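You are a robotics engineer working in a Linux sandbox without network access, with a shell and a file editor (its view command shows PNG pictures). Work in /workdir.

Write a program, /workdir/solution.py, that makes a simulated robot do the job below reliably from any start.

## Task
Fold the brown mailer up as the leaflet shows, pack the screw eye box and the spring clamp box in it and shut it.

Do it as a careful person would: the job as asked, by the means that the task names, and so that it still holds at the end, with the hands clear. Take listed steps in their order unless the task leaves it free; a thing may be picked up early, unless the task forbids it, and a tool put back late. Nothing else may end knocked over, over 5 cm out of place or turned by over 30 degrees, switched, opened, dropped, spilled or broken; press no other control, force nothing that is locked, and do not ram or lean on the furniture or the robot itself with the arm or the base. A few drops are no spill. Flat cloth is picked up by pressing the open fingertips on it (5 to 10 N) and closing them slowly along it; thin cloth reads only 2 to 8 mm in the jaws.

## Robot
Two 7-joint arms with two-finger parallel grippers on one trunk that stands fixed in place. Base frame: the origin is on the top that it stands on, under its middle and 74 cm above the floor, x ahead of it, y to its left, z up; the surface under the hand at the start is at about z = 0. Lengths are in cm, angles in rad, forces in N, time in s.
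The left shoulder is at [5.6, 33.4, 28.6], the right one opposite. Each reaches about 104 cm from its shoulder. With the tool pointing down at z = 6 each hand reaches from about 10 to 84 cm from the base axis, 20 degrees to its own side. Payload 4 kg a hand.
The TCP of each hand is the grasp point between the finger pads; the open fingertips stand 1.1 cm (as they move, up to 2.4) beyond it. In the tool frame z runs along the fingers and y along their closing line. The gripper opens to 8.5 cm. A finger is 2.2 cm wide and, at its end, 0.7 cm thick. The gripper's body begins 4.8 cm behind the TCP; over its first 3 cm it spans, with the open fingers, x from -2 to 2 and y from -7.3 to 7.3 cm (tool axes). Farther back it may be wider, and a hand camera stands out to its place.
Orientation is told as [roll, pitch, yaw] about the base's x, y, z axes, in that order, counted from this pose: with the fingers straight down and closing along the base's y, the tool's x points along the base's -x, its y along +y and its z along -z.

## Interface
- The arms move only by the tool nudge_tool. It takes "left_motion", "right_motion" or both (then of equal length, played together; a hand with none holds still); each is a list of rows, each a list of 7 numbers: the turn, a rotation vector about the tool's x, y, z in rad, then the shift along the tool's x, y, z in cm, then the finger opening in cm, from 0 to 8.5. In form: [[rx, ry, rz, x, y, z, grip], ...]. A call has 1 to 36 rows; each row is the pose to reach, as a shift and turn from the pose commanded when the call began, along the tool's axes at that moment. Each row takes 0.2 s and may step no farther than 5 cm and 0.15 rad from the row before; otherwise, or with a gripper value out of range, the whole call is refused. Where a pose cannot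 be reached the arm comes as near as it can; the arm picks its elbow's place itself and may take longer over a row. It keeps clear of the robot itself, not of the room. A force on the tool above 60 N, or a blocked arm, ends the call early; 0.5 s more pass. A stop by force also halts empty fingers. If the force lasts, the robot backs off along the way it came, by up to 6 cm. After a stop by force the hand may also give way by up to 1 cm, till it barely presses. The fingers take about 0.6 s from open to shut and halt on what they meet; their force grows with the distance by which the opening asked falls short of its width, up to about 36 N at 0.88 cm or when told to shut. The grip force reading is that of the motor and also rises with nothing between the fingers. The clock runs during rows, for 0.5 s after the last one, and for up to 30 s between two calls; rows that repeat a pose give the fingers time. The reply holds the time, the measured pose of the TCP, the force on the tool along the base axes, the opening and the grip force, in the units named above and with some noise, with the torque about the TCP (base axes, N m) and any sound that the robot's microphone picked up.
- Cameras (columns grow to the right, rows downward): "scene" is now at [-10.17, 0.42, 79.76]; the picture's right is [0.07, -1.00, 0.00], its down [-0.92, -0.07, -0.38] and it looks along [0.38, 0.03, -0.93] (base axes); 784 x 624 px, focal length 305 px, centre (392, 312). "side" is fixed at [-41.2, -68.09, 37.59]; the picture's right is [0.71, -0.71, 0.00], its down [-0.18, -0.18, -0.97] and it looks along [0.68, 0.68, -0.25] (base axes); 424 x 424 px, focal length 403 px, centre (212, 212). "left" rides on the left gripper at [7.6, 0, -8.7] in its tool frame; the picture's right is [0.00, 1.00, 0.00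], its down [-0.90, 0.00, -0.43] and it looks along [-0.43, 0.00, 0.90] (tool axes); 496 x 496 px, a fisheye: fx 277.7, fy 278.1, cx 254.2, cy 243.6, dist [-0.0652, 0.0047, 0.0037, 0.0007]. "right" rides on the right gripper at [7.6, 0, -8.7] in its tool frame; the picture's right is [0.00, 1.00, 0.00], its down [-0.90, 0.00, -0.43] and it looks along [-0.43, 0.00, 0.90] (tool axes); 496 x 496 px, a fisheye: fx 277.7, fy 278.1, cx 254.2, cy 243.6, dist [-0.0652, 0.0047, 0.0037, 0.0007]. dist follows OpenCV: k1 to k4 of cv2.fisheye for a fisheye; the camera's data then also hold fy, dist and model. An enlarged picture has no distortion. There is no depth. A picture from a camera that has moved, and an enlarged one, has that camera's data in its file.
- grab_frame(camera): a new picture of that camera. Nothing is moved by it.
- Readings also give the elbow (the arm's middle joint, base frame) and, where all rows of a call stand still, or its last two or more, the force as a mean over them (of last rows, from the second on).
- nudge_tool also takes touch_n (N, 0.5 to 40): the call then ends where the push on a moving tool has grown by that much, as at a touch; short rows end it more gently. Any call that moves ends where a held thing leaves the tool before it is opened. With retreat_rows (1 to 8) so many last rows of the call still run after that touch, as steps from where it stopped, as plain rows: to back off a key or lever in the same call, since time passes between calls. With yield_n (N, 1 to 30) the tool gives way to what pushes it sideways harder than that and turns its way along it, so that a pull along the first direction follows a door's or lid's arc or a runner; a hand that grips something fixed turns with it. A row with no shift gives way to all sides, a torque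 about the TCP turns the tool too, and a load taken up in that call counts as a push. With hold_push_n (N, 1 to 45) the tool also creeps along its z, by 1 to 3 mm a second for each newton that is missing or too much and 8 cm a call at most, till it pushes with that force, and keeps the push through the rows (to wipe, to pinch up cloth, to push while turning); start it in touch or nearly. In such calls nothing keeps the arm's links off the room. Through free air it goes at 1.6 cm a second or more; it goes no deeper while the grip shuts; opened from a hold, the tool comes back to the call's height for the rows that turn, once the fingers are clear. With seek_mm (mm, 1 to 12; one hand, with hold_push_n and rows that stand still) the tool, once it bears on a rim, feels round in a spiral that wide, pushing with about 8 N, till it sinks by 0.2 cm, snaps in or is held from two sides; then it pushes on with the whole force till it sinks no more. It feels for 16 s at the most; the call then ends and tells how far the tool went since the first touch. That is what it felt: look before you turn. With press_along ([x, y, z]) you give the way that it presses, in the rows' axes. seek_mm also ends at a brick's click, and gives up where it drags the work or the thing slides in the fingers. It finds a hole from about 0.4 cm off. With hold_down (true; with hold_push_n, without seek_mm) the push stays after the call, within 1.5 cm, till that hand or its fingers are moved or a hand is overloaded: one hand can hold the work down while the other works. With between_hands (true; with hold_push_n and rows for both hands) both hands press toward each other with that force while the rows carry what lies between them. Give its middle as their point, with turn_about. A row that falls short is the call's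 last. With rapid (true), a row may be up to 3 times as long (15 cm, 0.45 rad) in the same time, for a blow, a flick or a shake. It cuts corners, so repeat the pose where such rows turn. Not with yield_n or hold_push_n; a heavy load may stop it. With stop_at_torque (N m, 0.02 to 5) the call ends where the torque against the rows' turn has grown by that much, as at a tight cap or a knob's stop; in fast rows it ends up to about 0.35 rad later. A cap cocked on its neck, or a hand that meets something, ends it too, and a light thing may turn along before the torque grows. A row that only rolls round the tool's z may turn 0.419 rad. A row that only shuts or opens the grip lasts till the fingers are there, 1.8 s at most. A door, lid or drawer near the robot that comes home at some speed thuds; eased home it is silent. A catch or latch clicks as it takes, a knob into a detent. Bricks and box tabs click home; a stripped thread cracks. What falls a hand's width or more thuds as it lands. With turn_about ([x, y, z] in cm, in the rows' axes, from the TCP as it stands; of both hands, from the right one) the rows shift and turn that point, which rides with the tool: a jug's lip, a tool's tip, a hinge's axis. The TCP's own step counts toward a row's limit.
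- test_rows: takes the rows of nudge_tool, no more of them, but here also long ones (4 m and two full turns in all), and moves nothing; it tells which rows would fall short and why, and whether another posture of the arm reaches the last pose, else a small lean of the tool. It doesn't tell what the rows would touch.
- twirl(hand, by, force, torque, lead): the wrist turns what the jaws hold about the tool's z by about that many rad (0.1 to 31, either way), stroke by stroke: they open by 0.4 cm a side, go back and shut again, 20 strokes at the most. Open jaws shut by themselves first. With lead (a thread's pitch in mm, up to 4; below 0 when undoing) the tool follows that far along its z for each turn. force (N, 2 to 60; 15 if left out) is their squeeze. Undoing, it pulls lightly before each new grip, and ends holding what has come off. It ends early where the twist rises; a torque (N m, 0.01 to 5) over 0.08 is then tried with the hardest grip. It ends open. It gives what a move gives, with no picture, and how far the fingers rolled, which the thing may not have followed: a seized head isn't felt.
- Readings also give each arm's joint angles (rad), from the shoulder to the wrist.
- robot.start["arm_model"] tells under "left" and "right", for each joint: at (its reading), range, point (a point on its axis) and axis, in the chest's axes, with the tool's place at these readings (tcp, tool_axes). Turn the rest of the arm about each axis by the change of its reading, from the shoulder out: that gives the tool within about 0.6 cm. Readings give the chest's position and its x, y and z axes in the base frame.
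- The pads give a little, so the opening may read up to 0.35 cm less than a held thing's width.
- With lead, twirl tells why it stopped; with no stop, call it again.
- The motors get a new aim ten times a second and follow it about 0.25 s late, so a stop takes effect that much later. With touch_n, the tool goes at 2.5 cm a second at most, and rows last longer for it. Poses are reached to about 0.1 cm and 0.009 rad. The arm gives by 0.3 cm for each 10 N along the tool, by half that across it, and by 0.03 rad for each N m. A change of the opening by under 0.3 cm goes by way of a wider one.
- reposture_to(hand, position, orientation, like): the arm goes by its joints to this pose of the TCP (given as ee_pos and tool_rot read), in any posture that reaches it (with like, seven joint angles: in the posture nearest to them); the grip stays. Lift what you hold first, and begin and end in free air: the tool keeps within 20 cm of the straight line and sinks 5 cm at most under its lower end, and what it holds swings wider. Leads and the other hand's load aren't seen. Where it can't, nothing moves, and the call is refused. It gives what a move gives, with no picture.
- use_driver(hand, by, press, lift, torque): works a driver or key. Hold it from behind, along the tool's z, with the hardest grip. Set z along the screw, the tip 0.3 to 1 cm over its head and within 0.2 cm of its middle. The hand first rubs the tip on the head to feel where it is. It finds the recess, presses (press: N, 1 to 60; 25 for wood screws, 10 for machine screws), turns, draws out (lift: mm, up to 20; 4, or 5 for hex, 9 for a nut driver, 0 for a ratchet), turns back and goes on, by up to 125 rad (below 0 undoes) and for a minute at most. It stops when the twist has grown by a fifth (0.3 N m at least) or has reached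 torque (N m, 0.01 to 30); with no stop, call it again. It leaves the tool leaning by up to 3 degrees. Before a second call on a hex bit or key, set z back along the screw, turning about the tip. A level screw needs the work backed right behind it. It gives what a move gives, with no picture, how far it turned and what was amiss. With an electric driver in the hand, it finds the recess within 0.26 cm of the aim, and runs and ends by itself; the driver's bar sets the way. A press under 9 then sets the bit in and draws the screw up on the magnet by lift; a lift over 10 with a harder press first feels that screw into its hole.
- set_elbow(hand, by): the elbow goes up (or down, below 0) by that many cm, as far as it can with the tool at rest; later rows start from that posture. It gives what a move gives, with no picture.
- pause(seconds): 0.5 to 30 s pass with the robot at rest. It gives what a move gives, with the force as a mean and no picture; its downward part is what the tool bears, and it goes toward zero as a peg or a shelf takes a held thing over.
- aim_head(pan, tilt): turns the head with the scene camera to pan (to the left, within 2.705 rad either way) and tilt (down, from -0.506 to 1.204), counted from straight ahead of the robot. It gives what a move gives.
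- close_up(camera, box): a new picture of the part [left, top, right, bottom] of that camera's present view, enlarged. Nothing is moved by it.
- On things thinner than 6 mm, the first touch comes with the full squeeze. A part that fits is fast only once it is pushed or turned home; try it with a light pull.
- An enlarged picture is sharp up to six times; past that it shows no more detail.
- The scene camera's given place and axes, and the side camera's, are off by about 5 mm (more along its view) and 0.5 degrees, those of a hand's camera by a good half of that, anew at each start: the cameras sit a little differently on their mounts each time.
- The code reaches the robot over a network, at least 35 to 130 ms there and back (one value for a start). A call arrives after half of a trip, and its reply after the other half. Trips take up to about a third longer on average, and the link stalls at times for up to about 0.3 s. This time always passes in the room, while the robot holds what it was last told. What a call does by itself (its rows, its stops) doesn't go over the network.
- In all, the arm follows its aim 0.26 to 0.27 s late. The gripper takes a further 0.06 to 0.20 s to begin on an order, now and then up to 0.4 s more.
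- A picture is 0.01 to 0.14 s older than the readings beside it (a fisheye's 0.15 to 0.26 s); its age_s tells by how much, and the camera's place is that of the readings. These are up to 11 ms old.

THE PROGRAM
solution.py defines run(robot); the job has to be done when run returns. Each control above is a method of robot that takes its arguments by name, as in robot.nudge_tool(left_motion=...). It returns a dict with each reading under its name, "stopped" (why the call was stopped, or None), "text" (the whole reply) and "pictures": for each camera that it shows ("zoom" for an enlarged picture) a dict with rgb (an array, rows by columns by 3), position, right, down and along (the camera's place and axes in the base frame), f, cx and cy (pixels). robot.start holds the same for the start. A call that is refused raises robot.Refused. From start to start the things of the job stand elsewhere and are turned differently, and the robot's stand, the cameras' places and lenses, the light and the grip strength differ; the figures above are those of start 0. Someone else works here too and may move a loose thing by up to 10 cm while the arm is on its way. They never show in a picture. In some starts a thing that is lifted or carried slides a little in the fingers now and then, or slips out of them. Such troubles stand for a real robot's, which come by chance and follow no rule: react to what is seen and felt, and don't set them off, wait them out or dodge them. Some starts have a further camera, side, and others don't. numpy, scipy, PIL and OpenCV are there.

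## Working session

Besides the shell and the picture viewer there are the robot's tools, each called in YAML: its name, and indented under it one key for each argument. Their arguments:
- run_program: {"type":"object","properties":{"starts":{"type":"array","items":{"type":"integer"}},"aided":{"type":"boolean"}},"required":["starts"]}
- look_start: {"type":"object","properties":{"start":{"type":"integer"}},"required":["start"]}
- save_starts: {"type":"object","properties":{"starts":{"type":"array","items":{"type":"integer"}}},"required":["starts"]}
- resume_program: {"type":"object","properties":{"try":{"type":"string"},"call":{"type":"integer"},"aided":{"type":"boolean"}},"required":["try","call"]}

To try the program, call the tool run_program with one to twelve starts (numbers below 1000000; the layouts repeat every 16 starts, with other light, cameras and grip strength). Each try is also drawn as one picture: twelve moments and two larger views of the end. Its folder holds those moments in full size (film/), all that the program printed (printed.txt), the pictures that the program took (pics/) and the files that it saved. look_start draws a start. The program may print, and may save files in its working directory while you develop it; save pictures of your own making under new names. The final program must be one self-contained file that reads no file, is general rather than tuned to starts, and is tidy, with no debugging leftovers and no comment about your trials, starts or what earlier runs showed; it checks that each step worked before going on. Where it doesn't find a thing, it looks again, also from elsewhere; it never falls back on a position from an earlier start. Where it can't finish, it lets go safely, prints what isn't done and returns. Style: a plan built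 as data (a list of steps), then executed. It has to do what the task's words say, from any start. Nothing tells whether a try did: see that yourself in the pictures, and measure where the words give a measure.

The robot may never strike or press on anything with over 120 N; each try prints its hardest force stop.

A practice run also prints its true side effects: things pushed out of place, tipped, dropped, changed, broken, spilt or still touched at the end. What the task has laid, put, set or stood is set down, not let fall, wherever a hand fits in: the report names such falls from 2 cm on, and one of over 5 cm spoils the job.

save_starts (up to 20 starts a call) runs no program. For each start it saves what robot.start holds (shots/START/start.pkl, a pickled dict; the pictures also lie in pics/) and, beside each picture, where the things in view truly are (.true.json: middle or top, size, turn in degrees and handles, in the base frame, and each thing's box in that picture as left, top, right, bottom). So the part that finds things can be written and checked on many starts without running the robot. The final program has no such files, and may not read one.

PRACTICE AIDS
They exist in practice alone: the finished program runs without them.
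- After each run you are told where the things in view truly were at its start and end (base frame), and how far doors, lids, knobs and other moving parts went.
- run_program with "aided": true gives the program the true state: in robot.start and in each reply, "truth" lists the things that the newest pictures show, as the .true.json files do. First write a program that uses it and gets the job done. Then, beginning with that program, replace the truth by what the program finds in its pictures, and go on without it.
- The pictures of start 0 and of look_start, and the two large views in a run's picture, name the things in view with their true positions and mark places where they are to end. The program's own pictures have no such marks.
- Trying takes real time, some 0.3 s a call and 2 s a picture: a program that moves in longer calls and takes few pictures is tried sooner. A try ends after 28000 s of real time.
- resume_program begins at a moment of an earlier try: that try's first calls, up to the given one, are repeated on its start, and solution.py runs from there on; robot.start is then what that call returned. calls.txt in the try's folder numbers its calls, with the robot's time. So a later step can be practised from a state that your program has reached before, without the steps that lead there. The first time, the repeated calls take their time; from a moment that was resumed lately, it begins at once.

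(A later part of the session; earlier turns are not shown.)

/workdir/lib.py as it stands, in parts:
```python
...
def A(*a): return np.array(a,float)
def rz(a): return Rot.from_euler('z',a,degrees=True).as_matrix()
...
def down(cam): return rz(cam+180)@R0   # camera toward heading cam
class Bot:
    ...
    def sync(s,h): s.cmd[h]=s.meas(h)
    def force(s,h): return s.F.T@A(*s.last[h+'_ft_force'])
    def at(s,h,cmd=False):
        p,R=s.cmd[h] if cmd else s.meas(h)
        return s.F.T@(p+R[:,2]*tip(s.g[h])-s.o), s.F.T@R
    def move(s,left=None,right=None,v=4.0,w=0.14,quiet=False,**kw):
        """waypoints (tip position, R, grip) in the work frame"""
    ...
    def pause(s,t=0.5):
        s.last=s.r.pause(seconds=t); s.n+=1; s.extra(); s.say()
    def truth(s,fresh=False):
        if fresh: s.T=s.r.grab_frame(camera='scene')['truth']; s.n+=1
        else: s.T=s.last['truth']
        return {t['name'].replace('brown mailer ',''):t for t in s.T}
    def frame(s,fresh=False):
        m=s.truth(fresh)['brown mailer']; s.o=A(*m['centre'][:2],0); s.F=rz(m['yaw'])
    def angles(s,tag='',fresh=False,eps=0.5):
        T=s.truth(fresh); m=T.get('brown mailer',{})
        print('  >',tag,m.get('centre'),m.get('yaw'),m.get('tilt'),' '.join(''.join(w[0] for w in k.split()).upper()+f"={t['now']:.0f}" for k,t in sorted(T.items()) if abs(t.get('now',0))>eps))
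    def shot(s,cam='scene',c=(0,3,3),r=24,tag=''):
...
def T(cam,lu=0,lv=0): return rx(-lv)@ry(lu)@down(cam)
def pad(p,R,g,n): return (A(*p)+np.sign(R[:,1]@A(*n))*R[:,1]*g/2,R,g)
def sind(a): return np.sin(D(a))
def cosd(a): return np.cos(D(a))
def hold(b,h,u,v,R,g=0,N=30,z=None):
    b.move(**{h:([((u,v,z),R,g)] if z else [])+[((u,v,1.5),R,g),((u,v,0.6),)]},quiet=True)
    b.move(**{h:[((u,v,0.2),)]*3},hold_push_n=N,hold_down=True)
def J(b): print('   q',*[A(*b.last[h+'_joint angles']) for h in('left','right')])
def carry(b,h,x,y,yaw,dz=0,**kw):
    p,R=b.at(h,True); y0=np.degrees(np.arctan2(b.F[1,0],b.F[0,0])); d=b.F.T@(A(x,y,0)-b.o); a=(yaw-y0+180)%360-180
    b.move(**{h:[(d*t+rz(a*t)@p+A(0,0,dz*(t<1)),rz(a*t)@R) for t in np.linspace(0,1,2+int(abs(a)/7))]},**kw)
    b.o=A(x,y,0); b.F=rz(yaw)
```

resume_program:
  try: "014_start2"
  call: 28
  aided: true

```text
start 2: the program ran to its end; ended at 81 s after 10 calls; force stops 0; side effects: parcel is still touched; picture: runs/016_start2/film.png
truly, at the start (base frame, cm): brown mailer middle [24.8, -12.2, 0.2], turned 114.0 degrees; screw eye box middle [19.1, -37.0, 1.0], turned 74.0 degrees; brown mailer inside top [24.4, -12.4, 0.3], turned 114.0 degrees; spring clamp box middle [21.8, 23.3, 0.9], turned 58.0 degrees; brown mailer front wall middle [32.2, -8.9, 0.2], turned to 0.0 degrees (shut 90.0, open 0.0); brown mailer left inner wall middle [32.2, -28.8, 0.2], turned to 0.0 degrees (shut 90.0, open 0.0); brown mailer left front ear middle [36.7, -19.3, 0.2], turned to -0.0 degrees (shut 90.0, open 0.0); brown mailer right front ear middle [27.4, 1.4, 0.2], turned to -0.0 degrees (shut 90.0, open 0.0); brown mailer left wall top middle [31.0, -26.1, 0.2], turned to 0.0 degrees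 (shut 90.0, open 0.0); brown mailer left outer wall middle [29.7, -23.2, 0.2], turned to -0.0 degrees (shut 90.0, open 0.0)
truly, at the end (base frame, cm): brown mailer middle [25.9, 0.5, 0.2], turned 159.0 degrees; screw eye box middle [19.1, -37.0, 1.0], turned 74.0 degrees; brown mailer inside top [25.8, 0.2, 0.3], turned 159.0 degrees; spring clamp box middle [21.8, 23.3, 0.9], turned 58.0 degrees; brown mailer front wall middle [28.2, 6.6, 2.6], turned to 65.4 degrees (shut 90.0, open 0.0); brown mailer right front ear middle [17.6, 10.6, 2.5], turned to -0.0 degrees (shut 90.0, open 0.0); brown mailer right outer wall middle [14.6, 4.8, 0.2], turned to 0.1 degrees (shut 90.0, open 0.0); brown mailer left front ear middle [38.8, 2.6, 2.5], turned to 0.0 degrees (shut 90.0, open 0.0); brown mailer back wall middle [23.0, -7.1, 0.2], turned to -0.0 degrees (shut 90.0, open 0.0); brown mailer left outer wall middle [37.2, -3.8, 0.2], turned to 0.1 degrees (shut 90.0, open 0.0); brown mailer right wall top middle [11.7, 5.9, 0.2], turned to -0.0 degrees (shut 90.0, open 0.0); brown mailer right back ear middle [12.5, -2.9, 0.2], turned to 0.2 degrees (shut 90.0, open 0.0); brown mailer left wall top middle [40.1, -4.9, 0.2], turned to 0.0 degrees (shut 90.0, open 0.0); brown mailer right inner wall middle [8.9, 7.0, 0.2], turned to -0.0 degrees (shut 90.0, open 0.0); brown mailer left back ear middle [33.7, -11.0, 0.2], turned to 0.2 degrees (shut 90.0, open 0.0); brown mailer left inner wall middle [42.9, -5.9, 0.2], turned to 0.0 degrees (shut 90.0, open 0.0)
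truly, parts that move: brown mailer front wall turns from 90 (shut) to 0 (open) degrees: 0 at the start, 0 to 70 on the way, 65.4 at the end; brown mailer left inner wall turns from 90 (shut) to 0 (open) degrees: 0 at the start, 0 to 0 on the way, 0 at the end; brown mailer left front ear turns from 90 (shut) to 0 (open) degrees: -0 at the start, -0 to -0 on the way, 0 at the end; brown mailer right front ear turns from 90 (shut) to 0 (open) degrees: -0 at the start, -0 to -0 on the way, -0 at the end; brown mailer left wall top turns from 90 (shut) to 0 (open) degrees: 0 at the start, 0 to 0 on the way, 0 at the end; brown mailer left outer wall turns from 90 (shut) to 0 (open) degrees: -0 at the start, -0 to 0.1 on the way, 0.1 at the end; brown mailer left back ear turns from 90 (shut) to 0 (open) degrees: 0.1 at the start, 0.1 to 0.2 on the way, 0.2 at the end; brown mailer back wall turns from 90 (shut) to 0 (open) degrees: 0 at the start, 0 to 0.2 on the way, -0 at the end
#1 t=66.7 L [ 5.83 -6.05  2.04] e[-0.17  0.05 -0.16] F[ 0.5  1.2 -0.2] g0.33
  >  [24.6, -12.2, 0.2] 115.0 0 FW=70
   ! stopped in row 3 (right hand): the held thing left the tool; the commanded pose is now the measured one
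#2 t=67.8 R [-6.01  1.44  2.51] e[0. 0. 0.] F[0.8 0.5 0.7] g0.0
   q [ 0.18  1.06 -1.06  1.8   0.73  0.85  2.8 ] [ 0.72  0.44  0.12  2.48 -0.23  0.23 -1.55]
#3 t=69.9 L [ 15.33 -11.21   2.09] e[-0.2  -0.13 -0.11] F[-0.7 -0.3 -0.6] g0.29
  >  [28.1, -2.0, 0.2] 135.0 0 FW=70
   ! left hand out of reach, approached as far as the arm can: row 5 (row 5: joint 4 at its end (1 is at the shoulder); short by 0.4 cm and 0.017 rad)
#4 t=71.5 L [13.08 -5.41  2.05] e[0. 0. 0.] F[-0.6  0.4  1.7] g0.29
  >  [25.9, 3.3, 0.2] 160.0 0 FW=70
   q [ 0.05  0.63 -0.6   2.53  0.78 -0.01  2.17] [ 0.72  0.44  0.12  2.48 -0.23  0.23 -1.55]
   ! left hand out of reach, approached as far as the arm can: row 2 (row 2: joint 4 at its end (1 is at the shoulder); short by 3.1 cm and 0.0 rad)
#5 t=73.7 L [ 1.67 -3.2   2.28] e[0. 0. 0.] F[-0.3  0.2 -0.5] g2.96
  >  [25.9, 3.4, 0.2] 160.0 0 FW=68
#7 t=78.9 L [ 0.25 -1.52  0.63] e[0. 0. 0.] F[ 3.8 -7.2 28.1] g0.01
   q [-0.23  1.45 -1.54  2.33  1.58  1.09  2.94] [ 0.72  0.44  0.12  2.48 -0.23  0.23 -1.55]
  >  [25.9, 0.5, 0.2] 159.0 0 FW=65
#8 t=80.7 R [-10.25  20.09  19.8 ] e[ 0.25  0.09 -0.2 ] F[-0.3  0.1  0. ] g3.48
   q [-0.23  1.45 -1.54  2.33  1.58  1.09  2.94] [ 0.66 -0.03  0.2   2.2   0.01  0.98 -1.18]
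```

```bash
cd /workdir; ./last >/dev/null
```

```text
(no output)
```

View /workdir/v/sheet.jpg

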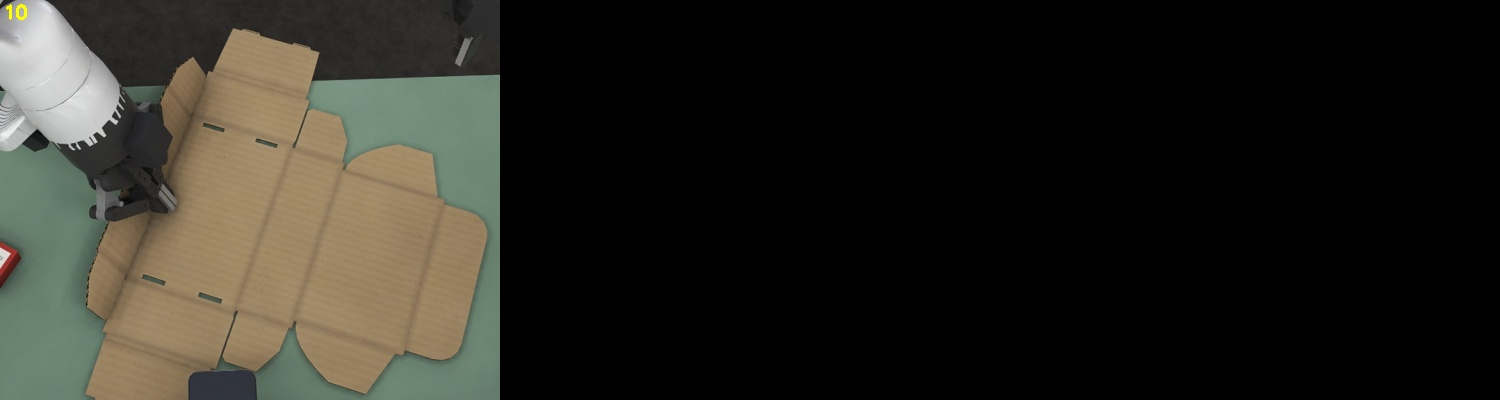

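```bash
cd /workdir; cat > e1.py <<'E'
def run(robot):
    b=Bot(robot); b.frame(); g=3.5
    def bw(a,push,dl,al=6):
        hd=np.interp(a,[15,60],[20,0]); n=A(-sind(hd),cosd(hd),0); R=rz(hd)@T(180,0,al)
        E=A(-10.5,5.4+14.3*cosd(a),0.15+14.3*sind(a))
        return pad(E+R[:,2]*dl-n*push,R,g,-n)
    b.move(right=[bw(0,-1,-3),bw(0,-1,-0.5)]); b.move(right=[bw(0,-0.8,0.3),bw(0,0.8,0.3)],v=0.8); b.angles()
    b.move(right=[bw(a,0.8,0.3) for a in(3,6,10)],v=1); b.angles()
    b.move(right=[bw(15,0.7,0.4),bw(20,0.6,0.5)],v=1); b.angles()
    b.move(right=[bw(25,0.4,0.8),bw(30,0.3,1.2),bw(35,0.1,1.6)],v=1.5); b.angles()
    if b.truth().get('back wall',b.truth().get('lid'))['centre'][2]<1: return
    b.move(right=[bw(a,0,2) for a in(45,55,65,75,90,100)],v=3); b.angles(fresh=True); b.shot()
    b.pause(5)
    b.move(right=[bw(a,0,2) for a in(90,75,60,50,40)],v=3); b.angles(fresh=True)
    b.move(right=[bw(a,0,2) for a in(55,65,75,90,100,110,118)],v=3); b.angles(fresh=True)
E
./mk e1.py
```

```text
(no output)
```

resume_program:
  try: "016_start2"
  call: 8
  aided: true

```text
start 2: the program ran to its end; ended at 24 s after 5 calls; force stops 0; side effects: parcel is still touched; picture: runs/017_start2/film.png
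truly, at the start (base frame, cm): brown mailer middle [24.8, -12.2, 0.2], turned 114.0 degrees; screw eye box middle [19.1, -37.0, 1.0], turned 74.0 degrees; brown mailer inside top [24.4, -12.4, 0.3], turned 114.0 degrees; spring clamp box middle [21.8, 23.3, 0.9], turned 58.0 degrees; brown mailer front wall middle [32.2, -8.9, 0.2], turned to 0.0 degrees (shut 90.0, open 0.0); brown mailer left inner wall middle [32.2, -28.8, 0.2], turned to 0.0 degrees (shut 90.0, open 0.0); brown mailer left front ear middle [36.7, -19.3, 0.2], turned to -0.0 degrees (shut 90.0, open 0.0); brown mailer right front ear middle [27.4, 1.4, 0.2], turned to -0.0 degrees (shut 90.0, open 0.0); brown mailer left wall top middle [31.0, -26.1, 0.2], turned to 0.0 degrees (shut 90.0, open 0.0); brown mailer left outer wall middle [29.7, -23.2, 0.2], turned to -0.0 degrees (shut 90.0, open 0.0)
truly, at the end (base frame, cm): brown mailer middle [24.6, -12.2, 0.2], turned 115.0 degrees; screw eye box middle [19.1, -37.0, 1.0], turned 74.0 degrees; brown mailer inside top [24.3, -12.4, 0.3], turned 115.0 degrees; spring clamp box middle [21.8, 23.3, 0.9], turned 58.0 degrees; brown mailer front wall middle [31.9, -8.8, 0.9], turned to 14.9 degrees (shut 90.0, open 0.0); brown mailer back wall middle [17.2, -15.7, 0.2], turned to 0.1 degrees (shut 90.0, open 0.0); brown mailer left outer wall middle [29.7, -23.2, 0.2], turned to 0.0 degrees (shut 90.0, open 0.0); brown mailer left back ear middle [22.1, -25.9, 0.2], turned to 0.1 degrees (shut 90.0, open 0.0); brown mailer right front ear middle [27.0, 1.4, 0.8], turned to -0.0 degrees (shut 90.0, open 0.0); brown mailer left wall top middle [31.0, -26.0, 0.2], turned to -0.0 degrees (shut 90.0, open 0.0); brown mailer right outer wall middle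 [19.5, -1.3, 0.2], turned to 0.0 degrees (shut 90.0, open 0.0); brown mailer lid middle [10.0, -19.0, 0.2], turned to -0.0 degrees (shut 90.0, open 0.0); brown mailer left front ear middle [36.6, -19.2, 0.8], turned to 0.0 degrees (shut 90.0, open 0.0); brown mailer right back ear middle [12.6, -5.3, 0.2], turned to 0.0 degrees (shut 90.0, open 0.0); brown mailer left lid wing middle [14.2, -28.3, 0.2], turned to -0.0 degrees (shut 90.0, open 0.0); brown mailer right wall top middle [18.2, 1.5, 0.2], turned to -0.0 degrees (shut 90.0, open 0.0)
truly, parts that move: brown mailer front wall turns from 90 (shut) to 0 (open) degrees: 0 at the start, 0 to 18.6 on the way, 14.9 at the end; brown mailer left inner wall turns from 90 (shut) to 0 (open) degrees: 0 at the start, 0 to 0 on the way, -0 at the end; brown mailer left front ear turns from 90 (shut) to 0 (open) degrees: -0 at the start, -0 to -0 on the way, 0 at the end; brown mailer right front ear turns from 90 (shut) to 0 (open) degrees: -0 at the start, -0 to -0 on the way, -0 at the end; brown mailer left wall top turns from 90 (shut) to 0 (open) degrees: 0 at the start, 0 to 0 on the way, -0 at the end; brown mailer left outer wall turns from 90 (shut) to 0 (open) degrees: -0 at the start, -0 to -0 on the way, 0 at the end; brown mailer left back ear turns from 90 (shut) to 0 (open) degrees: 0 at the start, 0 to 0.1 on the way, 0.1 at the end; brown mailer right outer wall turns from 90 (shut) to 0 (open) degrees: -0 at the start, -0 to -0 on the way, 0 at the end
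   ! right hand out of reach, approached as far as the arm can: row 1 (row 1: joint 4 at its end (1 is at the shoulder); short by 3.7 cm and 0.07 rad)
#1 t=19.0 R [-2.72  2.99  0.16] e[0. 0. 0.] F[ 1.3  2.  34.3] g2.84
   ! right hand out of reach, approached as far as the arm can: row 1 (row 1: joint 4 at its end (1 is at the shoulder); short by 0.8 cm and 0.017 rad)
#2 t=20.5 R [-2.72  2.98 -0.12] e[0. 0. 0.] F[ 2.1  1.  23.7] g3.87
  >  [24.6, -12.2, 0.2] 115.0 0 FW=15
   ! right hand out of reach, approached as far as the arm can: row 1 (row 1: joint 4 at its end (1 is at the shoulder); short by 1.0 cm and 0.017 rad)
#3 t=21.9 R [-2.73  2.98 -0.19] e[0. 0. 0.] F[ 0.2  2.3 22.5] g4.07
  >  [24.6, -12.2, 0.2] 115.0 0 FW=15
   ! right hand out of reach, approached as far as the arm can: row 1 (row 1: joint 4 at its end (1 is at the shoulder); short by 1.0 cm and 0.017 rad)
#4 t=22.7 R [-2.73  2.98 -0.19] e[0. 0. 0.] F[ 1.3  1.5 22.6] g4.07
  >  [24.6, -12.2, 0.2] 115.0 0 FW=15
   ! right hand out of reach, approached as far as the arm can: row 1 (row 1: joint 4 at its end (1 is at the shoulder); short by 1.3 cm and 0.035 rad)
#5 t=23.5 R [-2.73  2.98 -0.19] e[0. 0. 0.] F[ 1.8  1.4 22.4] g4.07
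  >  [24.6, -12.2, 0.2] 115.0 0 FW=15
```

```bash
cd /workdir; ./last >/dev/null
```

```text
(no output)
```

```bash
cd /workdir; tail -4 runs/016_start2/calls.txt | cut -c1-150; cat > last <<'E'
#!/bin/bash
d=$(ls -d runs/* | sort -V | tail -1); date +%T; echo $d; tail -${1:-1} $d/calls.txt | cut -c1-50; cp $d/sheet.jpg v/sheet.jpg 2>/dev/null
E
```

```text
35 78.9 s nudge_tool
36 80.7 s nudge_tool
37 80.8 s grab_frame
38 80.9 s close_up
```

resume_program:
  try: "016_start2"
  call: 36
  aided: true

```text
start 2: the program ran to its end; ended at 88 s after 5 calls; force stops 0; side effects: parcel is still touched; parcel left dust is still touched; picture: runs/018_start2/film.png
truly, at the start (base frame, cm): brown mailer middle [24.8, -12.2, 0.2], turned 114.0 degrees; screw eye box middle [19.1, -37.0, 1.0], turned 74.0 degrees; brown mailer inside top [24.4, -12.4, 0.3], turned 114.0 degrees; spring clamp box middle [21.8, 23.3, 0.9], turned 58.0 degrees; brown mailer front wall middle [32.2, -8.9, 0.2], turned to 0.0 degrees (shut 90.0, open 0.0); brown mailer left inner wall middle [32.2, -28.8, 0.2], turned to 0.0 degrees (shut 90.0, open 0.0); brown mailer left front ear middle [36.7, -19.3, 0.2], turned to -0.0 degrees (shut 90.0, open 0.0); brown mailer right front ear middle [27.4, 1.4, 0.2], turned to -0.0 degrees (shut 90.0, open 0.0); brown mailer left wall top middle [31.0, -26.1, 0.2], turned to 0.0 degrees (shut 90.0, open 0.0); brown mailer left outer wall middle [29.7, -23.2, 0.2], turned to -0.0 degrees (shut 90.0, open 0.0)
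truly, at the end (base frame, cm): brown mailer middle [25.9, 0.6, 0.2], turned 159.0 degrees; screw eye box middle [19.1, -37.0, 1.0], turned 74.0 degrees; brown mailer inside top [25.8, 0.2, 0.3], turned 159.0 degrees; spring clamp box middle [21.8, 23.3, 0.9], turned 58.0 degrees; brown mailer front wall middle [28.2, 6.7, 2.6], turned to 65.4 degrees (shut 90.0, open 0.0); brown mailer left lid wing middle [30.2, -16.7, 4.6], turned to 8.0 degrees (shut 90.0, open 0.0); brown mailer right front ear middle [17.6, 10.7, 2.5], turned to -0.0 degrees (shut 90.0, open 0.0); brown mailer tuck flap middle [18.6, -18.5, 9.4], turned to -0.0 degrees (shut 90.0, open 0.0); brown mailer lid middle [20.6, -13.2, 4.4], turned to 34.6 degrees (shut 90.0, open 0.0); brown mailer left back ear middle [33.7, -10.9, 0.5], turned to 0.1 degrees (shut 90.0, open 0.0); brown mailer right outer wall middle [14.6, 4.9, 0.2], turned to 0.1 degrees (shut 90.0, open 0.0); brown mailer left front ear middle [38.8, 2.6, 2.5], turned to 0.0 degrees (shut 90.0, open 0.0); brown mailer back wall middle [23.0, -7.0, 0.5], turned to 7.3 degrees (shut 90.0, open 0.0); brown mailer left outer wall middle [37.2, -3.7, 0.2], turned to 0.1 degrees (shut 90.0, open 0.0); brown mailer right wall top middle [11.7, 6.0, 0.2], turned to -0.0 degrees (shut 90.0, open 0.0); brown mailer right back ear middle [12.5, -2.8, 0.5], turned to 0.2 degrees (shut 90.0, open 0.0)
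truly, parts that move: brown mailer front wall turns from 90 (shut) to 0 (open) degrees: 0 at the start, 0 to 70 on the way, 65.4 at the end; brown mailer left inner wall turns from 90 (shut) to 0 (open) degrees: 0 at the start, 0 to 0 on the way, 0 at the end; brown mailer left front ear turns from 90 (shut) to 0 (open) degrees: -0 at the start, -0 to -0 on the way, 0 at the end; brown mailer right front ear turns from 90 (shut) to 0 (open) degrees: -0 at the start, -0 to -0 on the way, -0 at the end; brown mailer left wall top turns from 90 (shut) to 0 (open) degrees: 0 at the start, 0 to 0 on the way, 0 at the end; brown mailer left outer wall turns from 90 (shut) to 0 (open) degrees: -0 at the start, -0 to 0.1 on the way, 0.1 at the end; brown mailer left back ear turns from 90 (shut) to 0 (open) degrees: 0.1 at the start, 0.1 to 0.2 on the way, 0.1 at the end; brown mailer back wall turns from 90 (shut) to 0 (open) degrees: 0 at the start, -0.1 to 10.3 on the way, 7.3 at the end
#1 t=82.7 R [-10.45  19.05   1.22] e[-0.19 -0.01  0.39] F[-0.4  0.  -0.4] g3.45
#2 t=84.2 R [-10.05  17.86   0.27] e[-0.42  0.58  0.24] F[-8.2 17.3 -0.4] g3.87
  >  [25.9, 0.5, 0.2] 159.0 0 FW=65
#3 t=85.4 R [-9.97 17.57  2.72] e[-0.35  0.51  0.2 ] F[-6.4 16.5  2. ] g3.87
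  >  [25.9, 0.6, 0.2] 159.0 0 BW=3 FW=65 LLW=4 L=9
#4 t=86.8 R [-10.07  17.04   4.97] e[-0.3   0.48  0.25] F[-5.1  9.4  1.9] g3.68
  >  [25.9, 0.6, 0.2] 159.0 0 BW=10 FW=65 LLW=7 L=12
#5 t=88.1 R [-10.34  15.43   7.29] e[-0.22  0.29  0.35] F[-0.2  7.7  3.2] g3.68
  >  [25.9, 0.6, 0.2] 159.0 0 BW=7 FW=65 LLW=8 L=34
```

```bash
cd /workdir; ./last
```

```text
13:31:46
runs/018_start2
41 88.1 s nudge_tool
```

```bash
cd /workdir; cat > e1.py <<'E'
def run(robot):
    b=Bot(robot); b.frame(); g=3.5
    def bw(a,push,dl,al=6):
        hd=np.interp(a,[15,60],[20,0]); n=A(-sind(hd),cosd(hd),0); R=rz(hd)@T(180,0,al)
        E=A(-10.5,5.4+14.3*cosd(a),0.15+14.3*sind(a))
        return pad(E+R[:,2]*dl-n*push+off,R,g,-n)
    off=A(0,0,0)
    b.move(right=[bw(0,-1,-3),bw(0,-1,-0.5),bw(0,-0.8,0.3)]); 
    R=bw(0,0,0)[1]; pa=list(R.T@A(sind(20),-cosd(20),0))
    b.move(right=[bw(0,-0.8,0.3)]*3,hold_push_n=5,press_along=pa); b.angles(); print(b.last['text'][-300:])
    off=b.at('right')[0]-bw(0,0,0.3)[0]; print(off)
    b.move(right=[bw(a,0,0.3) for a in(0,3,6,10)],v=1,hold_push_n=5,press_along=pa); b.angles()
    off=off+b.at('right')[0]-bw(10,0,0.3)[0]; print(off)
    b.move(right=[bw(a,0,0.3) for a in(15,20)],v=1,hold_push_n=4,press_along=pa); b.angles()
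    off=off+b.at('right')[0]-bw(20,0,0.3)[0]; print(off)
    b.move(right=[bw(25,0,0.3),bw(30,0,0.3),bw(35,0,0.3)],v=1.5); b.angles()
    b.move(right=[bw(40,0,0.4),bw(45,0,0.6),bw(50,0,1)],v=1.5); b.angles()
    if b.truth().get('lid')['centre'][2]<3: return
    b.move(right=[bw(a,0,min(2,(a-40)/10)) for a in(55,65,75,90,100)],v=3); b.angles(fresh=True); b.shot()
    b.pause(5)
    b.move(right=[bw(a,0,2) for a in(90,75,60,50,40)],v=3); b.angles(fresh=True)
    b.move(right=[bw(a,0,2) for a in(55,65,75,90,100,110,118)],v=3); b.angles(fresh=True)
E
./mk e1.py
```

```text
(no output)
```

resume_program:
  try: "016_start2"
  call: 36
  aided: true

```text
start 2: the program ran to its end; ended at 90 s after 6 calls; force stops 0; side effects: parcel is still touched; picture: runs/019_start2/film.png
truly, at the start (base frame, cm): brown mailer middle [24.8, -12.2, 0.2], turned 114.0 degrees; screw eye box middle [19.1, -37.0, 1.0], turned 74.0 degrees; brown mailer inside top [24.4, -12.4, 0.3], turned 114.0 degrees; spring clamp box middle [21.8, 23.3, 0.9], turned 58.0 degrees; brown mailer front wall middle [32.2, -8.9, 0.2], turned to 0.0 degrees (shut 90.0, open 0.0); brown mailer left inner wall middle [32.2, -28.8, 0.2], turned to 0.0 degrees (shut 90.0, open 0.0); brown mailer left front ear middle [36.7, -19.3, 0.2], turned to -0.0 degrees (shut 90.0, open 0.0); brown mailer right front ear middle [27.4, 1.4, 0.2], turned to -0.0 degrees (shut 90.0, open 0.0); brown mailer left wall top middle [31.0, -26.1, 0.2], turned to 0.0 degrees (shut 90.0, open 0.0); brown mailer left outer wall middle [29.7, -23.2, 0.2], turned to -0.0 degrees (shut 90.0, open 0.0)
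truly, at the end (base frame, cm): brown mailer middle [25.9, 0.5, 0.2], turned 159.0 degrees; screw eye box middle [19.1, -37.0, 1.0], turned 74.0 degrees; brown mailer inside top [25.8, 0.1, 0.3], turned 159.0 degrees; spring clamp box middle [21.8, 23.3, 0.9], turned 58.0 degrees; brown mailer front wall middle [28.2, 6.6, 2.6], turned to 65.4 degrees (shut 90.0, open 0.0); brown mailer right front ear middle [17.6, 10.6, 2.5], turned to -0.0 degrees (shut 90.0, open 0.0); brown mailer right outer wall middle [14.6, 4.8, 0.2], turned to 0.1 degrees (shut 90.0, open 0.0); brown mailer left front ear middle [38.8, 2.5, 2.5], turned to 0.0 degrees (shut 90.0, open 0.0); brown mailer left back ear middle [33.7, -11.0, 0.2], turned to 0.1 degrees (shut 90.0, open 0.0); brown mailer left lid wing middle [29.7, -18.3, 0.2], turned to 0.1 degrees (shut 90.0, open 0.0); brown mailer back wall middle [23.0, -7.2, 0.2], turned to -0.0 degrees (shut 90.0, open 0.0); brown mailer left outer wall middle [37.2, -3.8, 0.2], turned to 0.1 degrees (shut 90.0, open 0.0); brown mailer right wall top middle [11.7, 5.9, 0.2], turned to -0.0 degrees (shut 90.0, open 0.0); brown mailer right back ear middle [12.5, -3.0, 0.2], turned to 0.2 degrees (shut 90.0, open 0.0); brown mailer lid middle [20.2, -14.6, 0.2], turned to 0.3 degrees (shut 90.0, open 0.0); brown mailer left wall top middle [40.1, -4.9, 0.2], turned to 0.0 degrees (shut 90.0, open 0.0)
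truly, parts that move: brown mailer front wall turns from 90 (shut) to 0 (open) degrees: 0 at the start, 0 to 65.4 on the way, 65.4 at the end; brown mailer left inner wall turns from 90 (shut) to 0 (open) degrees: 0 at the start, 0 to 0 on the way, 0 at the end; brown mailer left front ear turns from 90 (shut) to 0 (open) degrees: -0 at the start, -0 to -0 on the way, 0 at the end; brown mailer right front ear turns from 90 (shut) to 0 (open) degrees: -0 at the start, -0 to -0 on the way, -0 at the end; brown mailer left wall top turns from 90 (shut) to 0 (open) degrees: 0 at the start, 0 to 0 on the way, 0 at the end; brown mailer left outer wall turns from 90 (shut) to 0 (open) degrees: -0 at the start, -0 to 0.1 on the way, 0.1 at the end; brown mailer right outer wall turns from 90 (shut) to 0 (open) degrees: 0.1 at the start, 0.1 to 0.1 on the way, 0.1 at the end; brown mailer back wall turns from 90 (shut) to 0 (open) degrees: -0 at the start, -0 to -0 on the way, -0 at the end
#1 t=82.9 R [-10.35  18.71   0.46] e[-0.19 -0.07  0.42] F[ 0.2 -0.6  0.2] g3.45
#2 t=84.2 R [-10.18  18.32   0.46] e[0. 0. 0.] F[-0.4  0.   0.1] g3.45
  >  [25.9, 0.5, 0.2] 159.0 0 FW=65
s: [0.257, 0.545, -0.162, 2.506, -0.26, 0.054, -0.155]
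right_elbow: [27.08, -28.18, 64.74]
right joints allow a turn about the tool's z of: [4.014, -4.887]
chest position: [0.0, 0.01, 28.58]
chest axes: [[1.0, 0.0, 0.0003], [0.0, 1.0, 0.0001], [-0.0003, -0.0001, 1.0]]
head pan, tilt: [-0.031, 1.166]
[-0.29  0.28  0.42]
#3 t=85.6 R [-9.94 17.47  3.03] e[0. 0. 0.] F[0.3 0.7 0.6] g3.45
  >  [25.9, 0.5, 0.2] 159.0 0 FW=65
[-0.05 -0.35  0.51]
#4 t=87.0 R [-9.86 16.24  5.38] e[0. 0. 0.] F[ 0.7  0.2 -0.8] g3.45
  >  [25.9, 0.5, 0.2] 159.0 0 FW=65
[ 0.1  -0.91  0.46]
#5 t=88.3 R [-10.16  14.4    8.72] e[-0.1  -0.06  0.02] F[-0.3 -0.   0.5] g3.45
  >  [25.9, 0.5, 0.2] 159.0 0 FW=65
#6 t=89.5 R [-10.41  11.65  10.63] e[-0.16 -0.19 -0.13] F[ 0.1 -0.6  0. ] g3.45
  >  [25.9, 0.5, 0.2] 159.0 0 FW=65
```

```bash
cd /workdir; ./last
```

```text
13:32:48
runs/019_start2
42 89.5 s nudge_tool
```

```bash
cd /workdir
python3 - <<'E'
s=open('e1.py').read()
s=s.replace("bw(0,-1,-0.5),bw(0,-0.8,0.3)]); ","bw(0,-0.6,-0.5),bw(0,-0.6,0.65)]); ")
s=s.replace("b.move(right=[bw(0,-0.8,0.3)]*3,hold_push_n=5,press_along=pa); b.angles(); print(b.last['text'][-300:])","b.move(right=[bw(0,-0.6,0.65)]*6,hold_push_n=9,press_along=pa); b.angles()")
s=s.replace("off=b.at('right')[0]-bw(0,0,0.3)[0];","off=b.at('right')[0]-bw(0,-0.2,0.3)[0];")
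open('e1.py','w').write(s)
E
./mk e1.py
```

```text
(no output)
```

resume_program:
  try: "016_start2"
  call: 36
  aided: true

```text
start 2: the program ran to its end; ended at 90 s after 6 calls; force stops 0; side effects: parcel is still touched; picture: runs/020_start2/film.png
truly, at the start (base frame, cm): brown mailer middle [24.8, -12.2, 0.2], turned 114.0 degrees; screw eye box middle [19.1, -37.0, 1.0], turned 74.0 degrees; brown mailer inside top [24.4, -12.4, 0.3], turned 114.0 degrees; spring clamp box middle [21.8, 23.3, 0.9], turned 58.0 degrees; brown mailer front wall middle [32.2, -8.9, 0.2], turned to 0.0 degrees (shut 90.0, open 0.0); brown mailer left inner wall middle [32.2, -28.8, 0.2], turned to 0.0 degrees (shut 90.0, open 0.0); brown mailer left front ear middle [36.7, -19.3, 0.2], turned to -0.0 degrees (shut 90.0, open 0.0); brown mailer right front ear middle [27.4, 1.4, 0.2], turned to -0.0 degrees (shut 90.0, open 0.0); brown mailer left wall top middle [31.0, -26.1, 0.2], turned to 0.0 degrees (shut 90.0, open 0.0); brown mailer left outer wall middle [29.7, -23.2, 0.2], turned to -0.0 degrees (shut 90.0, open 0.0)
truly, at the end (base frame, cm): brown mailer middle [25.9, 0.5, 0.2], turned 159.0 degrees; screw eye box middle [19.1, -37.0, 1.0], turned 74.0 degrees; brown mailer inside top [25.8, 0.1, 0.3], turned 159.0 degrees; spring clamp box middle [21.8, 23.3, 0.9], turned 58.0 degrees; brown mailer front wall middle [28.2, 6.6, 2.6], turned to 65.4 degrees (shut 90.0, open 0.0); brown mailer right front ear middle [17.6, 10.6, 2.5], turned to -0.0 degrees (shut 90.0, open 0.0); brown mailer right outer wall middle [14.6, 4.8, 0.2], turned to 0.8 degrees (shut 90.0, open 0.0); brown mailer left lid wing middle [29.8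, -18.3, 0.8], turned to 0.6 degrees (shut 90.0, open 0.0); brown mailer left front ear middle [38.9, 2.6, 2.5], turned to 0.0 degrees (shut 90.0, open 0.0); brown mailer left back ear middle [33.7, -11.0, 0.2], turned to 0.3 degrees (shut 90.0, open 0.0); brown mailer back wall middle [23.1, -7.1, 0.2], turned to -0.0 degrees (shut 90.0, open 0.0); brown mailer left outer wall middle [37.3, -3.8, 0.2], turned to 0.6 degrees (shut 90.0, open 0.0); brown mailer right wall top middle [11.7, 5.9, 0.2], turned to -0.0 degrees (shut 90.0, open 0.0); brown mailer lid middle [20.3, -14.6, 0.7], turned to 6.4 degrees (shut 90.0, open 0.0); brown mailer right back ear middle [12.5, -3.0, 0.2], turned to 0.3 degrees (shut 90.0, open 0.0); brown mailer left wall top middle [40.2, -4.9, 0.2], turned to 0.0 degrees (shut 90.0, open 0.0)
truly, parts that move: brown mailer front wall turns from 90 (shut) to 0 (open) degrees: 0 at the start, 0 to 65.4 on the way, 65.4 at the end; brown mailer left inner wall turns from 90 (shut) to 0 (open) degrees: 0 at the start, 0 to 0 on the way, 0 at the end; brown mailer left front ear turns from 90 (shut) to 0 (open) degrees: -0 at the start, -0 to -0 on the way, 0 at the end; brown mailer right front ear turns from 90 (shut) to 0 (open) degrees: -0 at the start, -0 to -0 on the way, -0 at the end; brown mailer left wall top turns from 90 (shut) to 0 (open) degrees: 0 at the start, 0 to 0 on the way, 0 at the end; brown mailer left outer wall turns from 90 (shut) to 0 (open) degrees: -0 at the start, -0 to 1.5 on the way, 0.6 at the end; brown mailer right outer wall turns from 90 (shut) to 0 (open) degrees: 0.1 at the start, 0.1 to 2 on the way, 0.8 at the end; brown mailer back wall turns from 90 (shut) to 0 (open) degrees: -0 at the start, -0.1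 to 15.1 on the way, -0 at the end
#1 t=82.9 R [-10.24  18.57   0.23] e[-0.15  0.01  0.54] F[0.4 0.3 3.7] g3.52
#2 t=84.8 R [-10.07  18.07   0.21] e[0. 0. 0.] F[-3.   5.5  3.7] g3.65
  >  [25.9, 0.5, 0.2] 159.0 0 FW=65
[-0.11 -0.15  0.18]
#3 t=86.2 R [-10.06  17.92   2.55] e[0. 0. 0.] F[-0.9  6.3 -1.5] g3.61
  >  [25.9, 0.5, 0.3] 159.0 2 BW=4 FW=65 LLW=3 L=3
[-0.16  0.1   0.04]
#4 t=87.7 R [-10.13  17.58   4.95] e[0. 0. 0.] F[-1.3  6.1  1.8] g3.61
  >  [25.9, 0.6, 0.8] 159.0 7 BW=4 FW=65 LLW=3 LOW=1 L=4 ROW=2
[-0.17  0.43  0.02]
#5 t=89.0 R [-10.42  15.97   8.26] e[-0.09  0.16  0.01] F[0.  7.  1.8] g3.64
  >  [25.9, 0.5, 0.5] 159.0 4 BW=15 FW=65 LLW=5 LOW=2 L=16 ROW=2
#6 t=90.2 R [-10.77  12.8   10.33] e[-0.24 -0.38  0.01] F[ 0.2 -1.1  0.3] g3.49
  >  [25.9, 0.5, 0.2] 159.0 0 FW=65 LLW=1 LOW=1 L=6 ROW=1
```

```bash
cd /workdir; ./last
```

```text
13:33:39
runs/020_start2
42 90.2 s nudge_tool
```

```bash
cd /workdir
cat > e1.py <<'E'
def run(robot):
    b=Bot(robot); b.frame(); g=3.5
    b.pause()
    def bw(a,dl):
        al=np.interp(a,[30,70],[30,6]); hd=np.interp(a,[15,60],[20,0]); n=A(-sind(hd),cosd(hd),0); R=rz(hd)@T(180,0,al)
        E=A(-10.2,5.4+14.4*cosd(a),0.15+14.4*sind(a))
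        return pad(E+R[:,2]*dl,R,g,-n)
    p,R,_=bw(2,0.3)
    b.move(right=[(p+A(-0.3,1.5,4),R,g)]); J(b)
    if 'out of reach' in b.last['text']: return
E
./mk e1.py
```

```text
(no output)
```

resume_program:
  try: "020_start2"
  call: 42
  aided: true

```text
start 2: the program ran to its end; ended at 96 s after 2 calls; force stops 0; side effects: parcel is still touched; picture: runs/021_start2/film.png
truly, at the start (base frame, cm): brown mailer middle [24.8, -12.2, 0.2], turned 114.0 degrees; screw eye box middle [19.1, -37.0, 1.0], turned 74.0 degrees; brown mailer inside top [24.4, -12.4, 0.3], turned 114.0 degrees; spring clamp box middle [21.8, 23.3, 0.9], turned 58.0 degrees; brown mailer front wall middle [32.2, -8.9, 0.2], turned to 0.0 degrees (shut 90.0, open 0.0); brown mailer left inner wall middle [32.2, -28.8, 0.2], turned to 0.0 degrees (shut 90.0, open 0.0); brown mailer left front ear middle [36.7, -19.3, 0.2], turned to -0.0 degrees (shut 90.0, open 0.0); brown mailer right front ear middle [27.4, 1.4, 0.2], turned to -0.0 degrees (shut 90.0, open 0.0); brown mailer left wall top middle [31.0, -26.1, 0.2], turned to 0.0 degrees (shut 90.0, open 0.0); brown mailer left outer wall middle [29.7, -23.2, 0.2], turned to -0.0 degrees (shut 90.0, open 0.0)
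truly, at the end (base frame, cm): brown mailer middle [25.9, 0.5, 0.2], turned 159.0 degrees; screw eye box middle [19.1, -37.0, 1.0], turned 74.0 degrees; brown mailer inside top [25.8, 0.1, 0.3], turned 159.0 degrees; spring clamp box middle [21.8, 23.3, 0.9], turned 58.0 degrees; brown mailer front wall middle [28.3, 6.6, 2.6], turned to 65.4 degrees (shut 90.0, open 0.0); brown mailer left lid wing middle [29.8, -18.3, 0.8], turned to 0.6 degrees (shut 90.0, open 0.0); brown mailer right front ear middle [17.6, 10.5, 2.5], turned to -0.0 degrees (shut 90.0, open 0.0); brown mailer right outer wall middle [14.6, 4.7, 0.2], turned to 0.8 degrees (shut 90.0, open 0.0); brown mailer left front ear middle [38.9, 2.5, 2.5], turned to 0.0 degrees (shut 90.0, open 0.0); brown mailer tuck flap middle [17.6, -21.7, 1.6], turned to -0.0 degrees (shut 90.0, open 0.0); brown mailer lid middle [20.3, -14.6, 0.7], turned to 6.4 degrees (shut 90.0, open 0.0); brown mailer back wall middle [23.1, -7.2, 0.2], turned to -0.0 degrees (shut 90.0, open 0.0); brown mailer left back ear middle [33.7, -11.0, 0.2], turned to 0.3 degrees (shut 90.0, open 0.0); brown mailer left outer wall middle [37.3, -3.8, 0.2], turned to 0.6 degrees (shut 90.0, open 0.0); brown mailer right wall top middle [11.7, 5.8, 0.2], turned to -0.0 degrees (shut 90.0, open 0.0); brown mailer right back ear middle [12.5, -3.0, 0.2], turned to 0.3 degrees (shut 90.0, open 0.0)
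truly, parts that move: brown mailer front wall turns from 90 (shut) to 0 (open) degrees: 0 at the start, 0 to 65.4 on the way, 65.4 at the end; brown mailer left inner wall turns from 90 (shut) to 0 (open) degrees: 0 at the start, 0 to 0 on the way, 0 at the end; brown mailer left front ear turns from 90 (shut) to 0 (open) degrees: -0 at the start, -0 to -0 on the way, 0 at the end; brown mailer right front ear turns from 90 (shut) to 0 (open) degrees: -0 at the start, -0 to -0 on the way, -0 at the end; brown mailer left wall top turns from 90 (shut) to 0 (open) degrees: 0 at the start, 0 to 0 on the way, 0 at the end; brown mailer left outer wall turns from 90 (shut) to 0 (open) degrees: -0 at the start, -0 to 1.5 on the way, 0.6 at the end; brown mailer right outer wall turns from 90 (shut) to 0 (open) degrees: 0.1 at the start, 0.1 to 2 on the way, 0.8 at the end; brown mailer back wall turns from 90 (shut) to 0 (open) degrees: -0 at the start, -0.1 to 15.1 on the way, -0 at the end
#1 t=91.3 L [ 1.26 -4.16  0.64] e[-0.    0.01  0.  ] F[ 3.3 -5.7 29.1] g0.0 R [-10.76  12.84  10.32] e[0.02 0.04 0.  ] F[-0.4  0.1 -0.5] g3.45
   ! right hand out of reach, approached as far as the arm can: row 4 (row 4: joint 4 at its end (1 is at the shoulder); short by 2.2 cm and 0.122 rad)
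#2 t=96.2 R [-9.96 18.3   6.47] e[0. 0. 0.] F[-0.4  0.   0.1] g3.45
   q [-0.23  1.46 -1.54  2.33  1.58  1.09  2.94] [-0.92  1.05 -1.5   2.54  1.32  0.68 -1.62]
```

```bash
cd /workdir; cat > e1.py <<'E'
def run(robot):
    b=Bot(robot); b.frame(); g=3.5
    b.move(left=[((1,-3,2),)]); hold(b,'left',-2.8,-0.5,T(-90,0,-25),0,30); b.frame()
    def bw(a,push,dl,al=8):
        hd=np.interp(a,[15,60],[20,0]); n=A(-sind(hd),cosd(hd),0); R=rz(hd)@T(180,0,al)
        E=A(-10.5,5.4+14.3*cosd(a),0.15+14.3*sind(a))
        return pad(E+R[:,2]*dl-n*push+off,R,g,-n)
    off=A(0,0,0)
    b.move(right=[bw(0,-1,-10),bw(0,-1,-3),bw(0,-0.6,-0.5),bw(0,-0.4,0.3),bw(0,0.1,0.3)]); b.angles()
    R=bw(0,0,0)[1]; pa=list(R.T@A(sind(20),-cosd(20),0))
    for a0,a1,N in((4,16,3.5),(16,28,3),(28,40,2.5)):
        b.move(right=[bw(a,0,1.2) for a in np.linspace(a0,a1,5)],v=1,hold_push_n=N,press_along=pa); b.angles()
        off=off+(b.at('right')[0]-bw(a1,0,1.2)[0])*A(1,1,0); print(off)
    if b.truth().get('lid')['centre'][2]<3: return
    b.move(right=[bw(a,0,min(2,1.2+(a-40)/20)) for a in(47,55,65,75,90,100)],v=3); b.angles(fresh=True); b.shot()
    b.pause(5)
    b.move(right=[bw(a,0,2) for a in(90,75,60,50,40)],v=3); b.angles(fresh=True)
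    b.move(right=[bw(a,0,2) for a in(55,65,75,90,100,110,118)],v=3); b.angles(fresh=True)
E
./mk e1.py
```

```text
(no output)
```

resume_program:
  try: "020_start2"
  call: 42
  aided: true

```text
start 2: the program ran to its end; ended at 101 s after 7 calls; force stops 0; side effects: parcel is still touched; picture: runs/022_start2/film.png
truly, at the start (base frame, cm): brown mailer middle [24.8, -12.2, 0.2], turned 114.0 degrees; screw eye box middle [19.1, -37.0, 1.0], turned 74.0 degrees; brown mailer inside top [24.4, -12.4, 0.3], turned 114.0 degrees; spring clamp box middle [21.8, 23.3, 0.9], turned 58.0 degrees; brown mailer front wall middle [32.2, -8.9, 0.2], turned to 0.0 degrees (shut 90.0, open 0.0); brown mailer left inner wall middle [32.2, -28.8, 0.2], turned to 0.0 degrees (shut 90.0, open 0.0); brown mailer left front ear middle [36.7, -19.3, 0.2], turned to -0.0 degrees (shut 90.0, open 0.0); brown mailer right front ear middle [27.4, 1.4, 0.2], turned to -0.0 degrees (shut 90.0, open 0.0); brown mailer left wall top middle [31.0, -26.1, 0.2], turned to 0.0 degrees (shut 90.0, open 0.0); brown mailer left outer wall middle [29.7, -23.2, 0.2], turned to -0.0 degrees (shut 90.0, open 0.0)
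truly, at the end (base frame, cm): brown mailer middle [26.8, -1.6, 0.2], turned 158.0 degrees; screw eye box middle [19.1, -37.0, 1.0], turned 74.0 degrees; brown mailer inside top [26.7, -2.0, 0.3], turned 158.0 degrees; spring clamp box middle [21.8, 23.3, 0.9], turned 58.0 degrees; brown mailer front wall middle [29.3, 4.4, 2.6], turned to 65.4 degrees (shut 90.0, open 0.0); brown mailer left lid wing middle [30.1, -20.5, 0.8], turned to 1.1 degrees (shut 90.0, open 0.0); brown mailer left front ear middle [39.8, 0.1, 2.5], turned to 0.0 degrees (shut 90.0, open 0.0); brown mailer back wall middle [23.7, -9.2, 0.2], turned to -0.0 degrees (shut 90.0, open 0.0); brown mailer left outer wall middle [38.0, -6.2, 0.2], turned to 0.1 degrees (shut 90.0, open 0.0); brown mailer right front ear middle [18.8, 8.7, 2.5], turned to -0.0 degrees (shut 90.0, open 0.0); brown mailer left back ear middle [34.3, -13.3, 0.2], turned to 0.3 degrees (shut 90.0, open 0.0); brown mailer right outer wall middle [15.7, 3.0, 0.2], turned to 0.0 degrees (shut 90.0, open 0.0); brown mailer lid middle [20.7, -16.5, 0.7], turned to 6.1 degrees (shut 90.0, open 0.0); brown mailer left wall top middle [40.9, -7.4, 0.2], turned to -0.0 degrees (shut 90.0, open 0.0); brown mailer tuck flap middle [17.8, -23.5, 1.5], turned to -0.0 degrees (shut 90.0, open 0.0); brown mailer right wall top middle [12.8, 4.2, 0.2], turned to -0.0 degrees (shut 90.0, open 0.0)
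truly, parts that move: brown mailer front wall turns from 90 (shut) to 0 (open) degrees: 0 at the start, 0 to 65.4 on the way, 65.4 at the end; brown mailer left inner wall turns from 90 (shut) to 0 (open) degrees: 0 at the start, 0 to 0 on the way, 0 at the end; brown mailer left front ear turns from 90 (shut) to 0 (open) degrees: -0 at the start, -0 to -0 on the way, 0 at the end; brown mailer right front ear turns from 90 (shut) to 0 (open) degrees: -0 at the start, -0 to -0 on the way, -0 at the end; brown mailer left wall top turns from 90 (shut) to 0 (open) degrees: 0 at the start, 0 to 0 on the way, -0 at the end; brown mailer left outer wall turns from 90 (shut) to 0 (open) degrees: -0 at the start, -0 to 0.6 on the way, 0.1 at the end; brown mailer right outer wall turns from 90 (shut) to 0 (open) degrees: 0.8 at the start, 0 to 0.8 on the way, 0 at the end; brown mailer left lid wing turns from 90 (shut) to 0 (open) degrees: 0.6 at the start, 0.6 to 3.1 on the way, 1.1 at the end
#1 t=91.0 L [ 1.1  -2.82  0.88] e[ 0.1   0.18 -1.12] F[ 0.3 -0.6  0.2] g0.0
#3 t=93.8 L [-2.78 -0.41  0.69] e[0. 0. 0.] F[ 4.9 -3.3 32.5] g0.0
#4 t=96.1 R [-9.86 18.25  0.27] e[-0.    0.31  0.18] F[-1.3  3.9  6.1] g3.52
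  >  [26.8, -1.6, 0.2] 158.0 0 FW=65 LLW=1 L=3
#5 t=97.7 R [-9.82 17.77  3.14] e[0. 0. 0.] F[-0.9  2.5  0. ] g3.52
  >  [26.8, -1.6, 0.2] 158.0 0 BW=5 FW=65 LLW=3 L=13
[0.04 0.42 0.  ]
#6 t=99.3 R [-10.19  16.92   5.96] e[0. 0. 0.] F[-1.7  1.1 -0.2] g3.52
  >  [26.8, -1.6, 0.2] 158.0 0 BW=12 FW=65 LLW=3 L=19
[-0.15  0.74  0.  ]
#7 t=101.0 R [-10.39  15.57   8.4 ] e[0. 0. 0.] F[ 0.   0.  -0.2] g3.49
  >  [26.8, -1.6, 0.2] 158.0 0 FW=65 LLW=1 L=6
[-0.18  1.09  0.  ]
```

```bash
cd /workdir; ./last
```

```text
13:36:03
runs/022_start2
49 101.0 s nudge_tool
```

```bash
cd /workdir
cat >> lib.py <<'E'
SH={'left':A(6,33,28.6),'right':A(6,-33,28.6)}
def wrap(a): return (a+180)%360-180
def hdg(v): return np.degrees(np.arctan2(v[1],v[0]))
def go(b,h,p,R,g=None,z=22,end=True):
    p=A(*p); p0,Q=b.at(h,True)
    az=lambda p,R:hdg(b.o+b.F@(p-R[:,2]*33)-SH[h])
    h0,h1=hdg(Q[:,0]),hdg(R[:,0]); j=wrap(az(p,R)-hdg(b.F@R[:,0]))
    est=wrap(az(p,R)-az(p0,Q))-(j-np.degrees(b.last[h+'_joint angles'][6])); d=est+wrap(h1-h0-est)
    a,c=A(*p0[:2],max(z,p0[2])),A(*p[:2],z); n=int(abs(d)/60)+1
    W=[(a,Q)]+[(a+(c-a)*i/n,down(h0+d*i/n),g) for i in range(1,n)]+[(c,R,g)]+[(p,R,g)]*end
    return b.move(**{h:W},v=7,w=0.3,rapid=True)
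def press(b,h,u,v,R,g,z,N):
    b.move(**{h:[((u,v,z+1),R,g),((u,v,z+0.3),),((u,v,z-N/40),)]},quiet=True)
    f=b.force(h)[2]; b.move(**{h:[((u,v,z-N/40-(N-f)/35),)]})
def off(b,h,dz=3):
    b.move(**{h:[(b.at(h,True)[0]+A(0,0,dz),)]},quiet=True); b.sync(h)
E
cat > e1.py <<'E'
def run(robot):
    b=Bot(robot); b.frame(); g=5
    off(b,'left',4); b.frame()
    go(b,'left',(-6,-6.8,7),T(180),5,z=14); J(b)
    b.move(left=[((-6,-6.5,2),),((-6,-5.4,1.2),None,2),((-6,-5.4,1.2),None,0)],v=2); b.angles(); b.frame()
    carry(b,'left',27,5,165,v=3); b.angles(); b.frame(); H=b.at('left',True)[0]
    b.move(left=[(H+A(0,0,6),)]); b.angles(fresh=True)
    def W(v,z,hd=20,al=10):
        n=A(-sind(hd),cosd(hd),0); return pad((-10.5,v,z),rz(hd)@T(180,0,al),g,-n)
    go(b,'right',*W(20.7,5),z=12); b.move(right=[W(20.5,0.3),W(19.7,0.3)],v=2); b.angles(); print(b.truth()['left lid wing'])
    b.shot(); b.shot('side')
E
./mk e1.py
```

```text
(no output)
```

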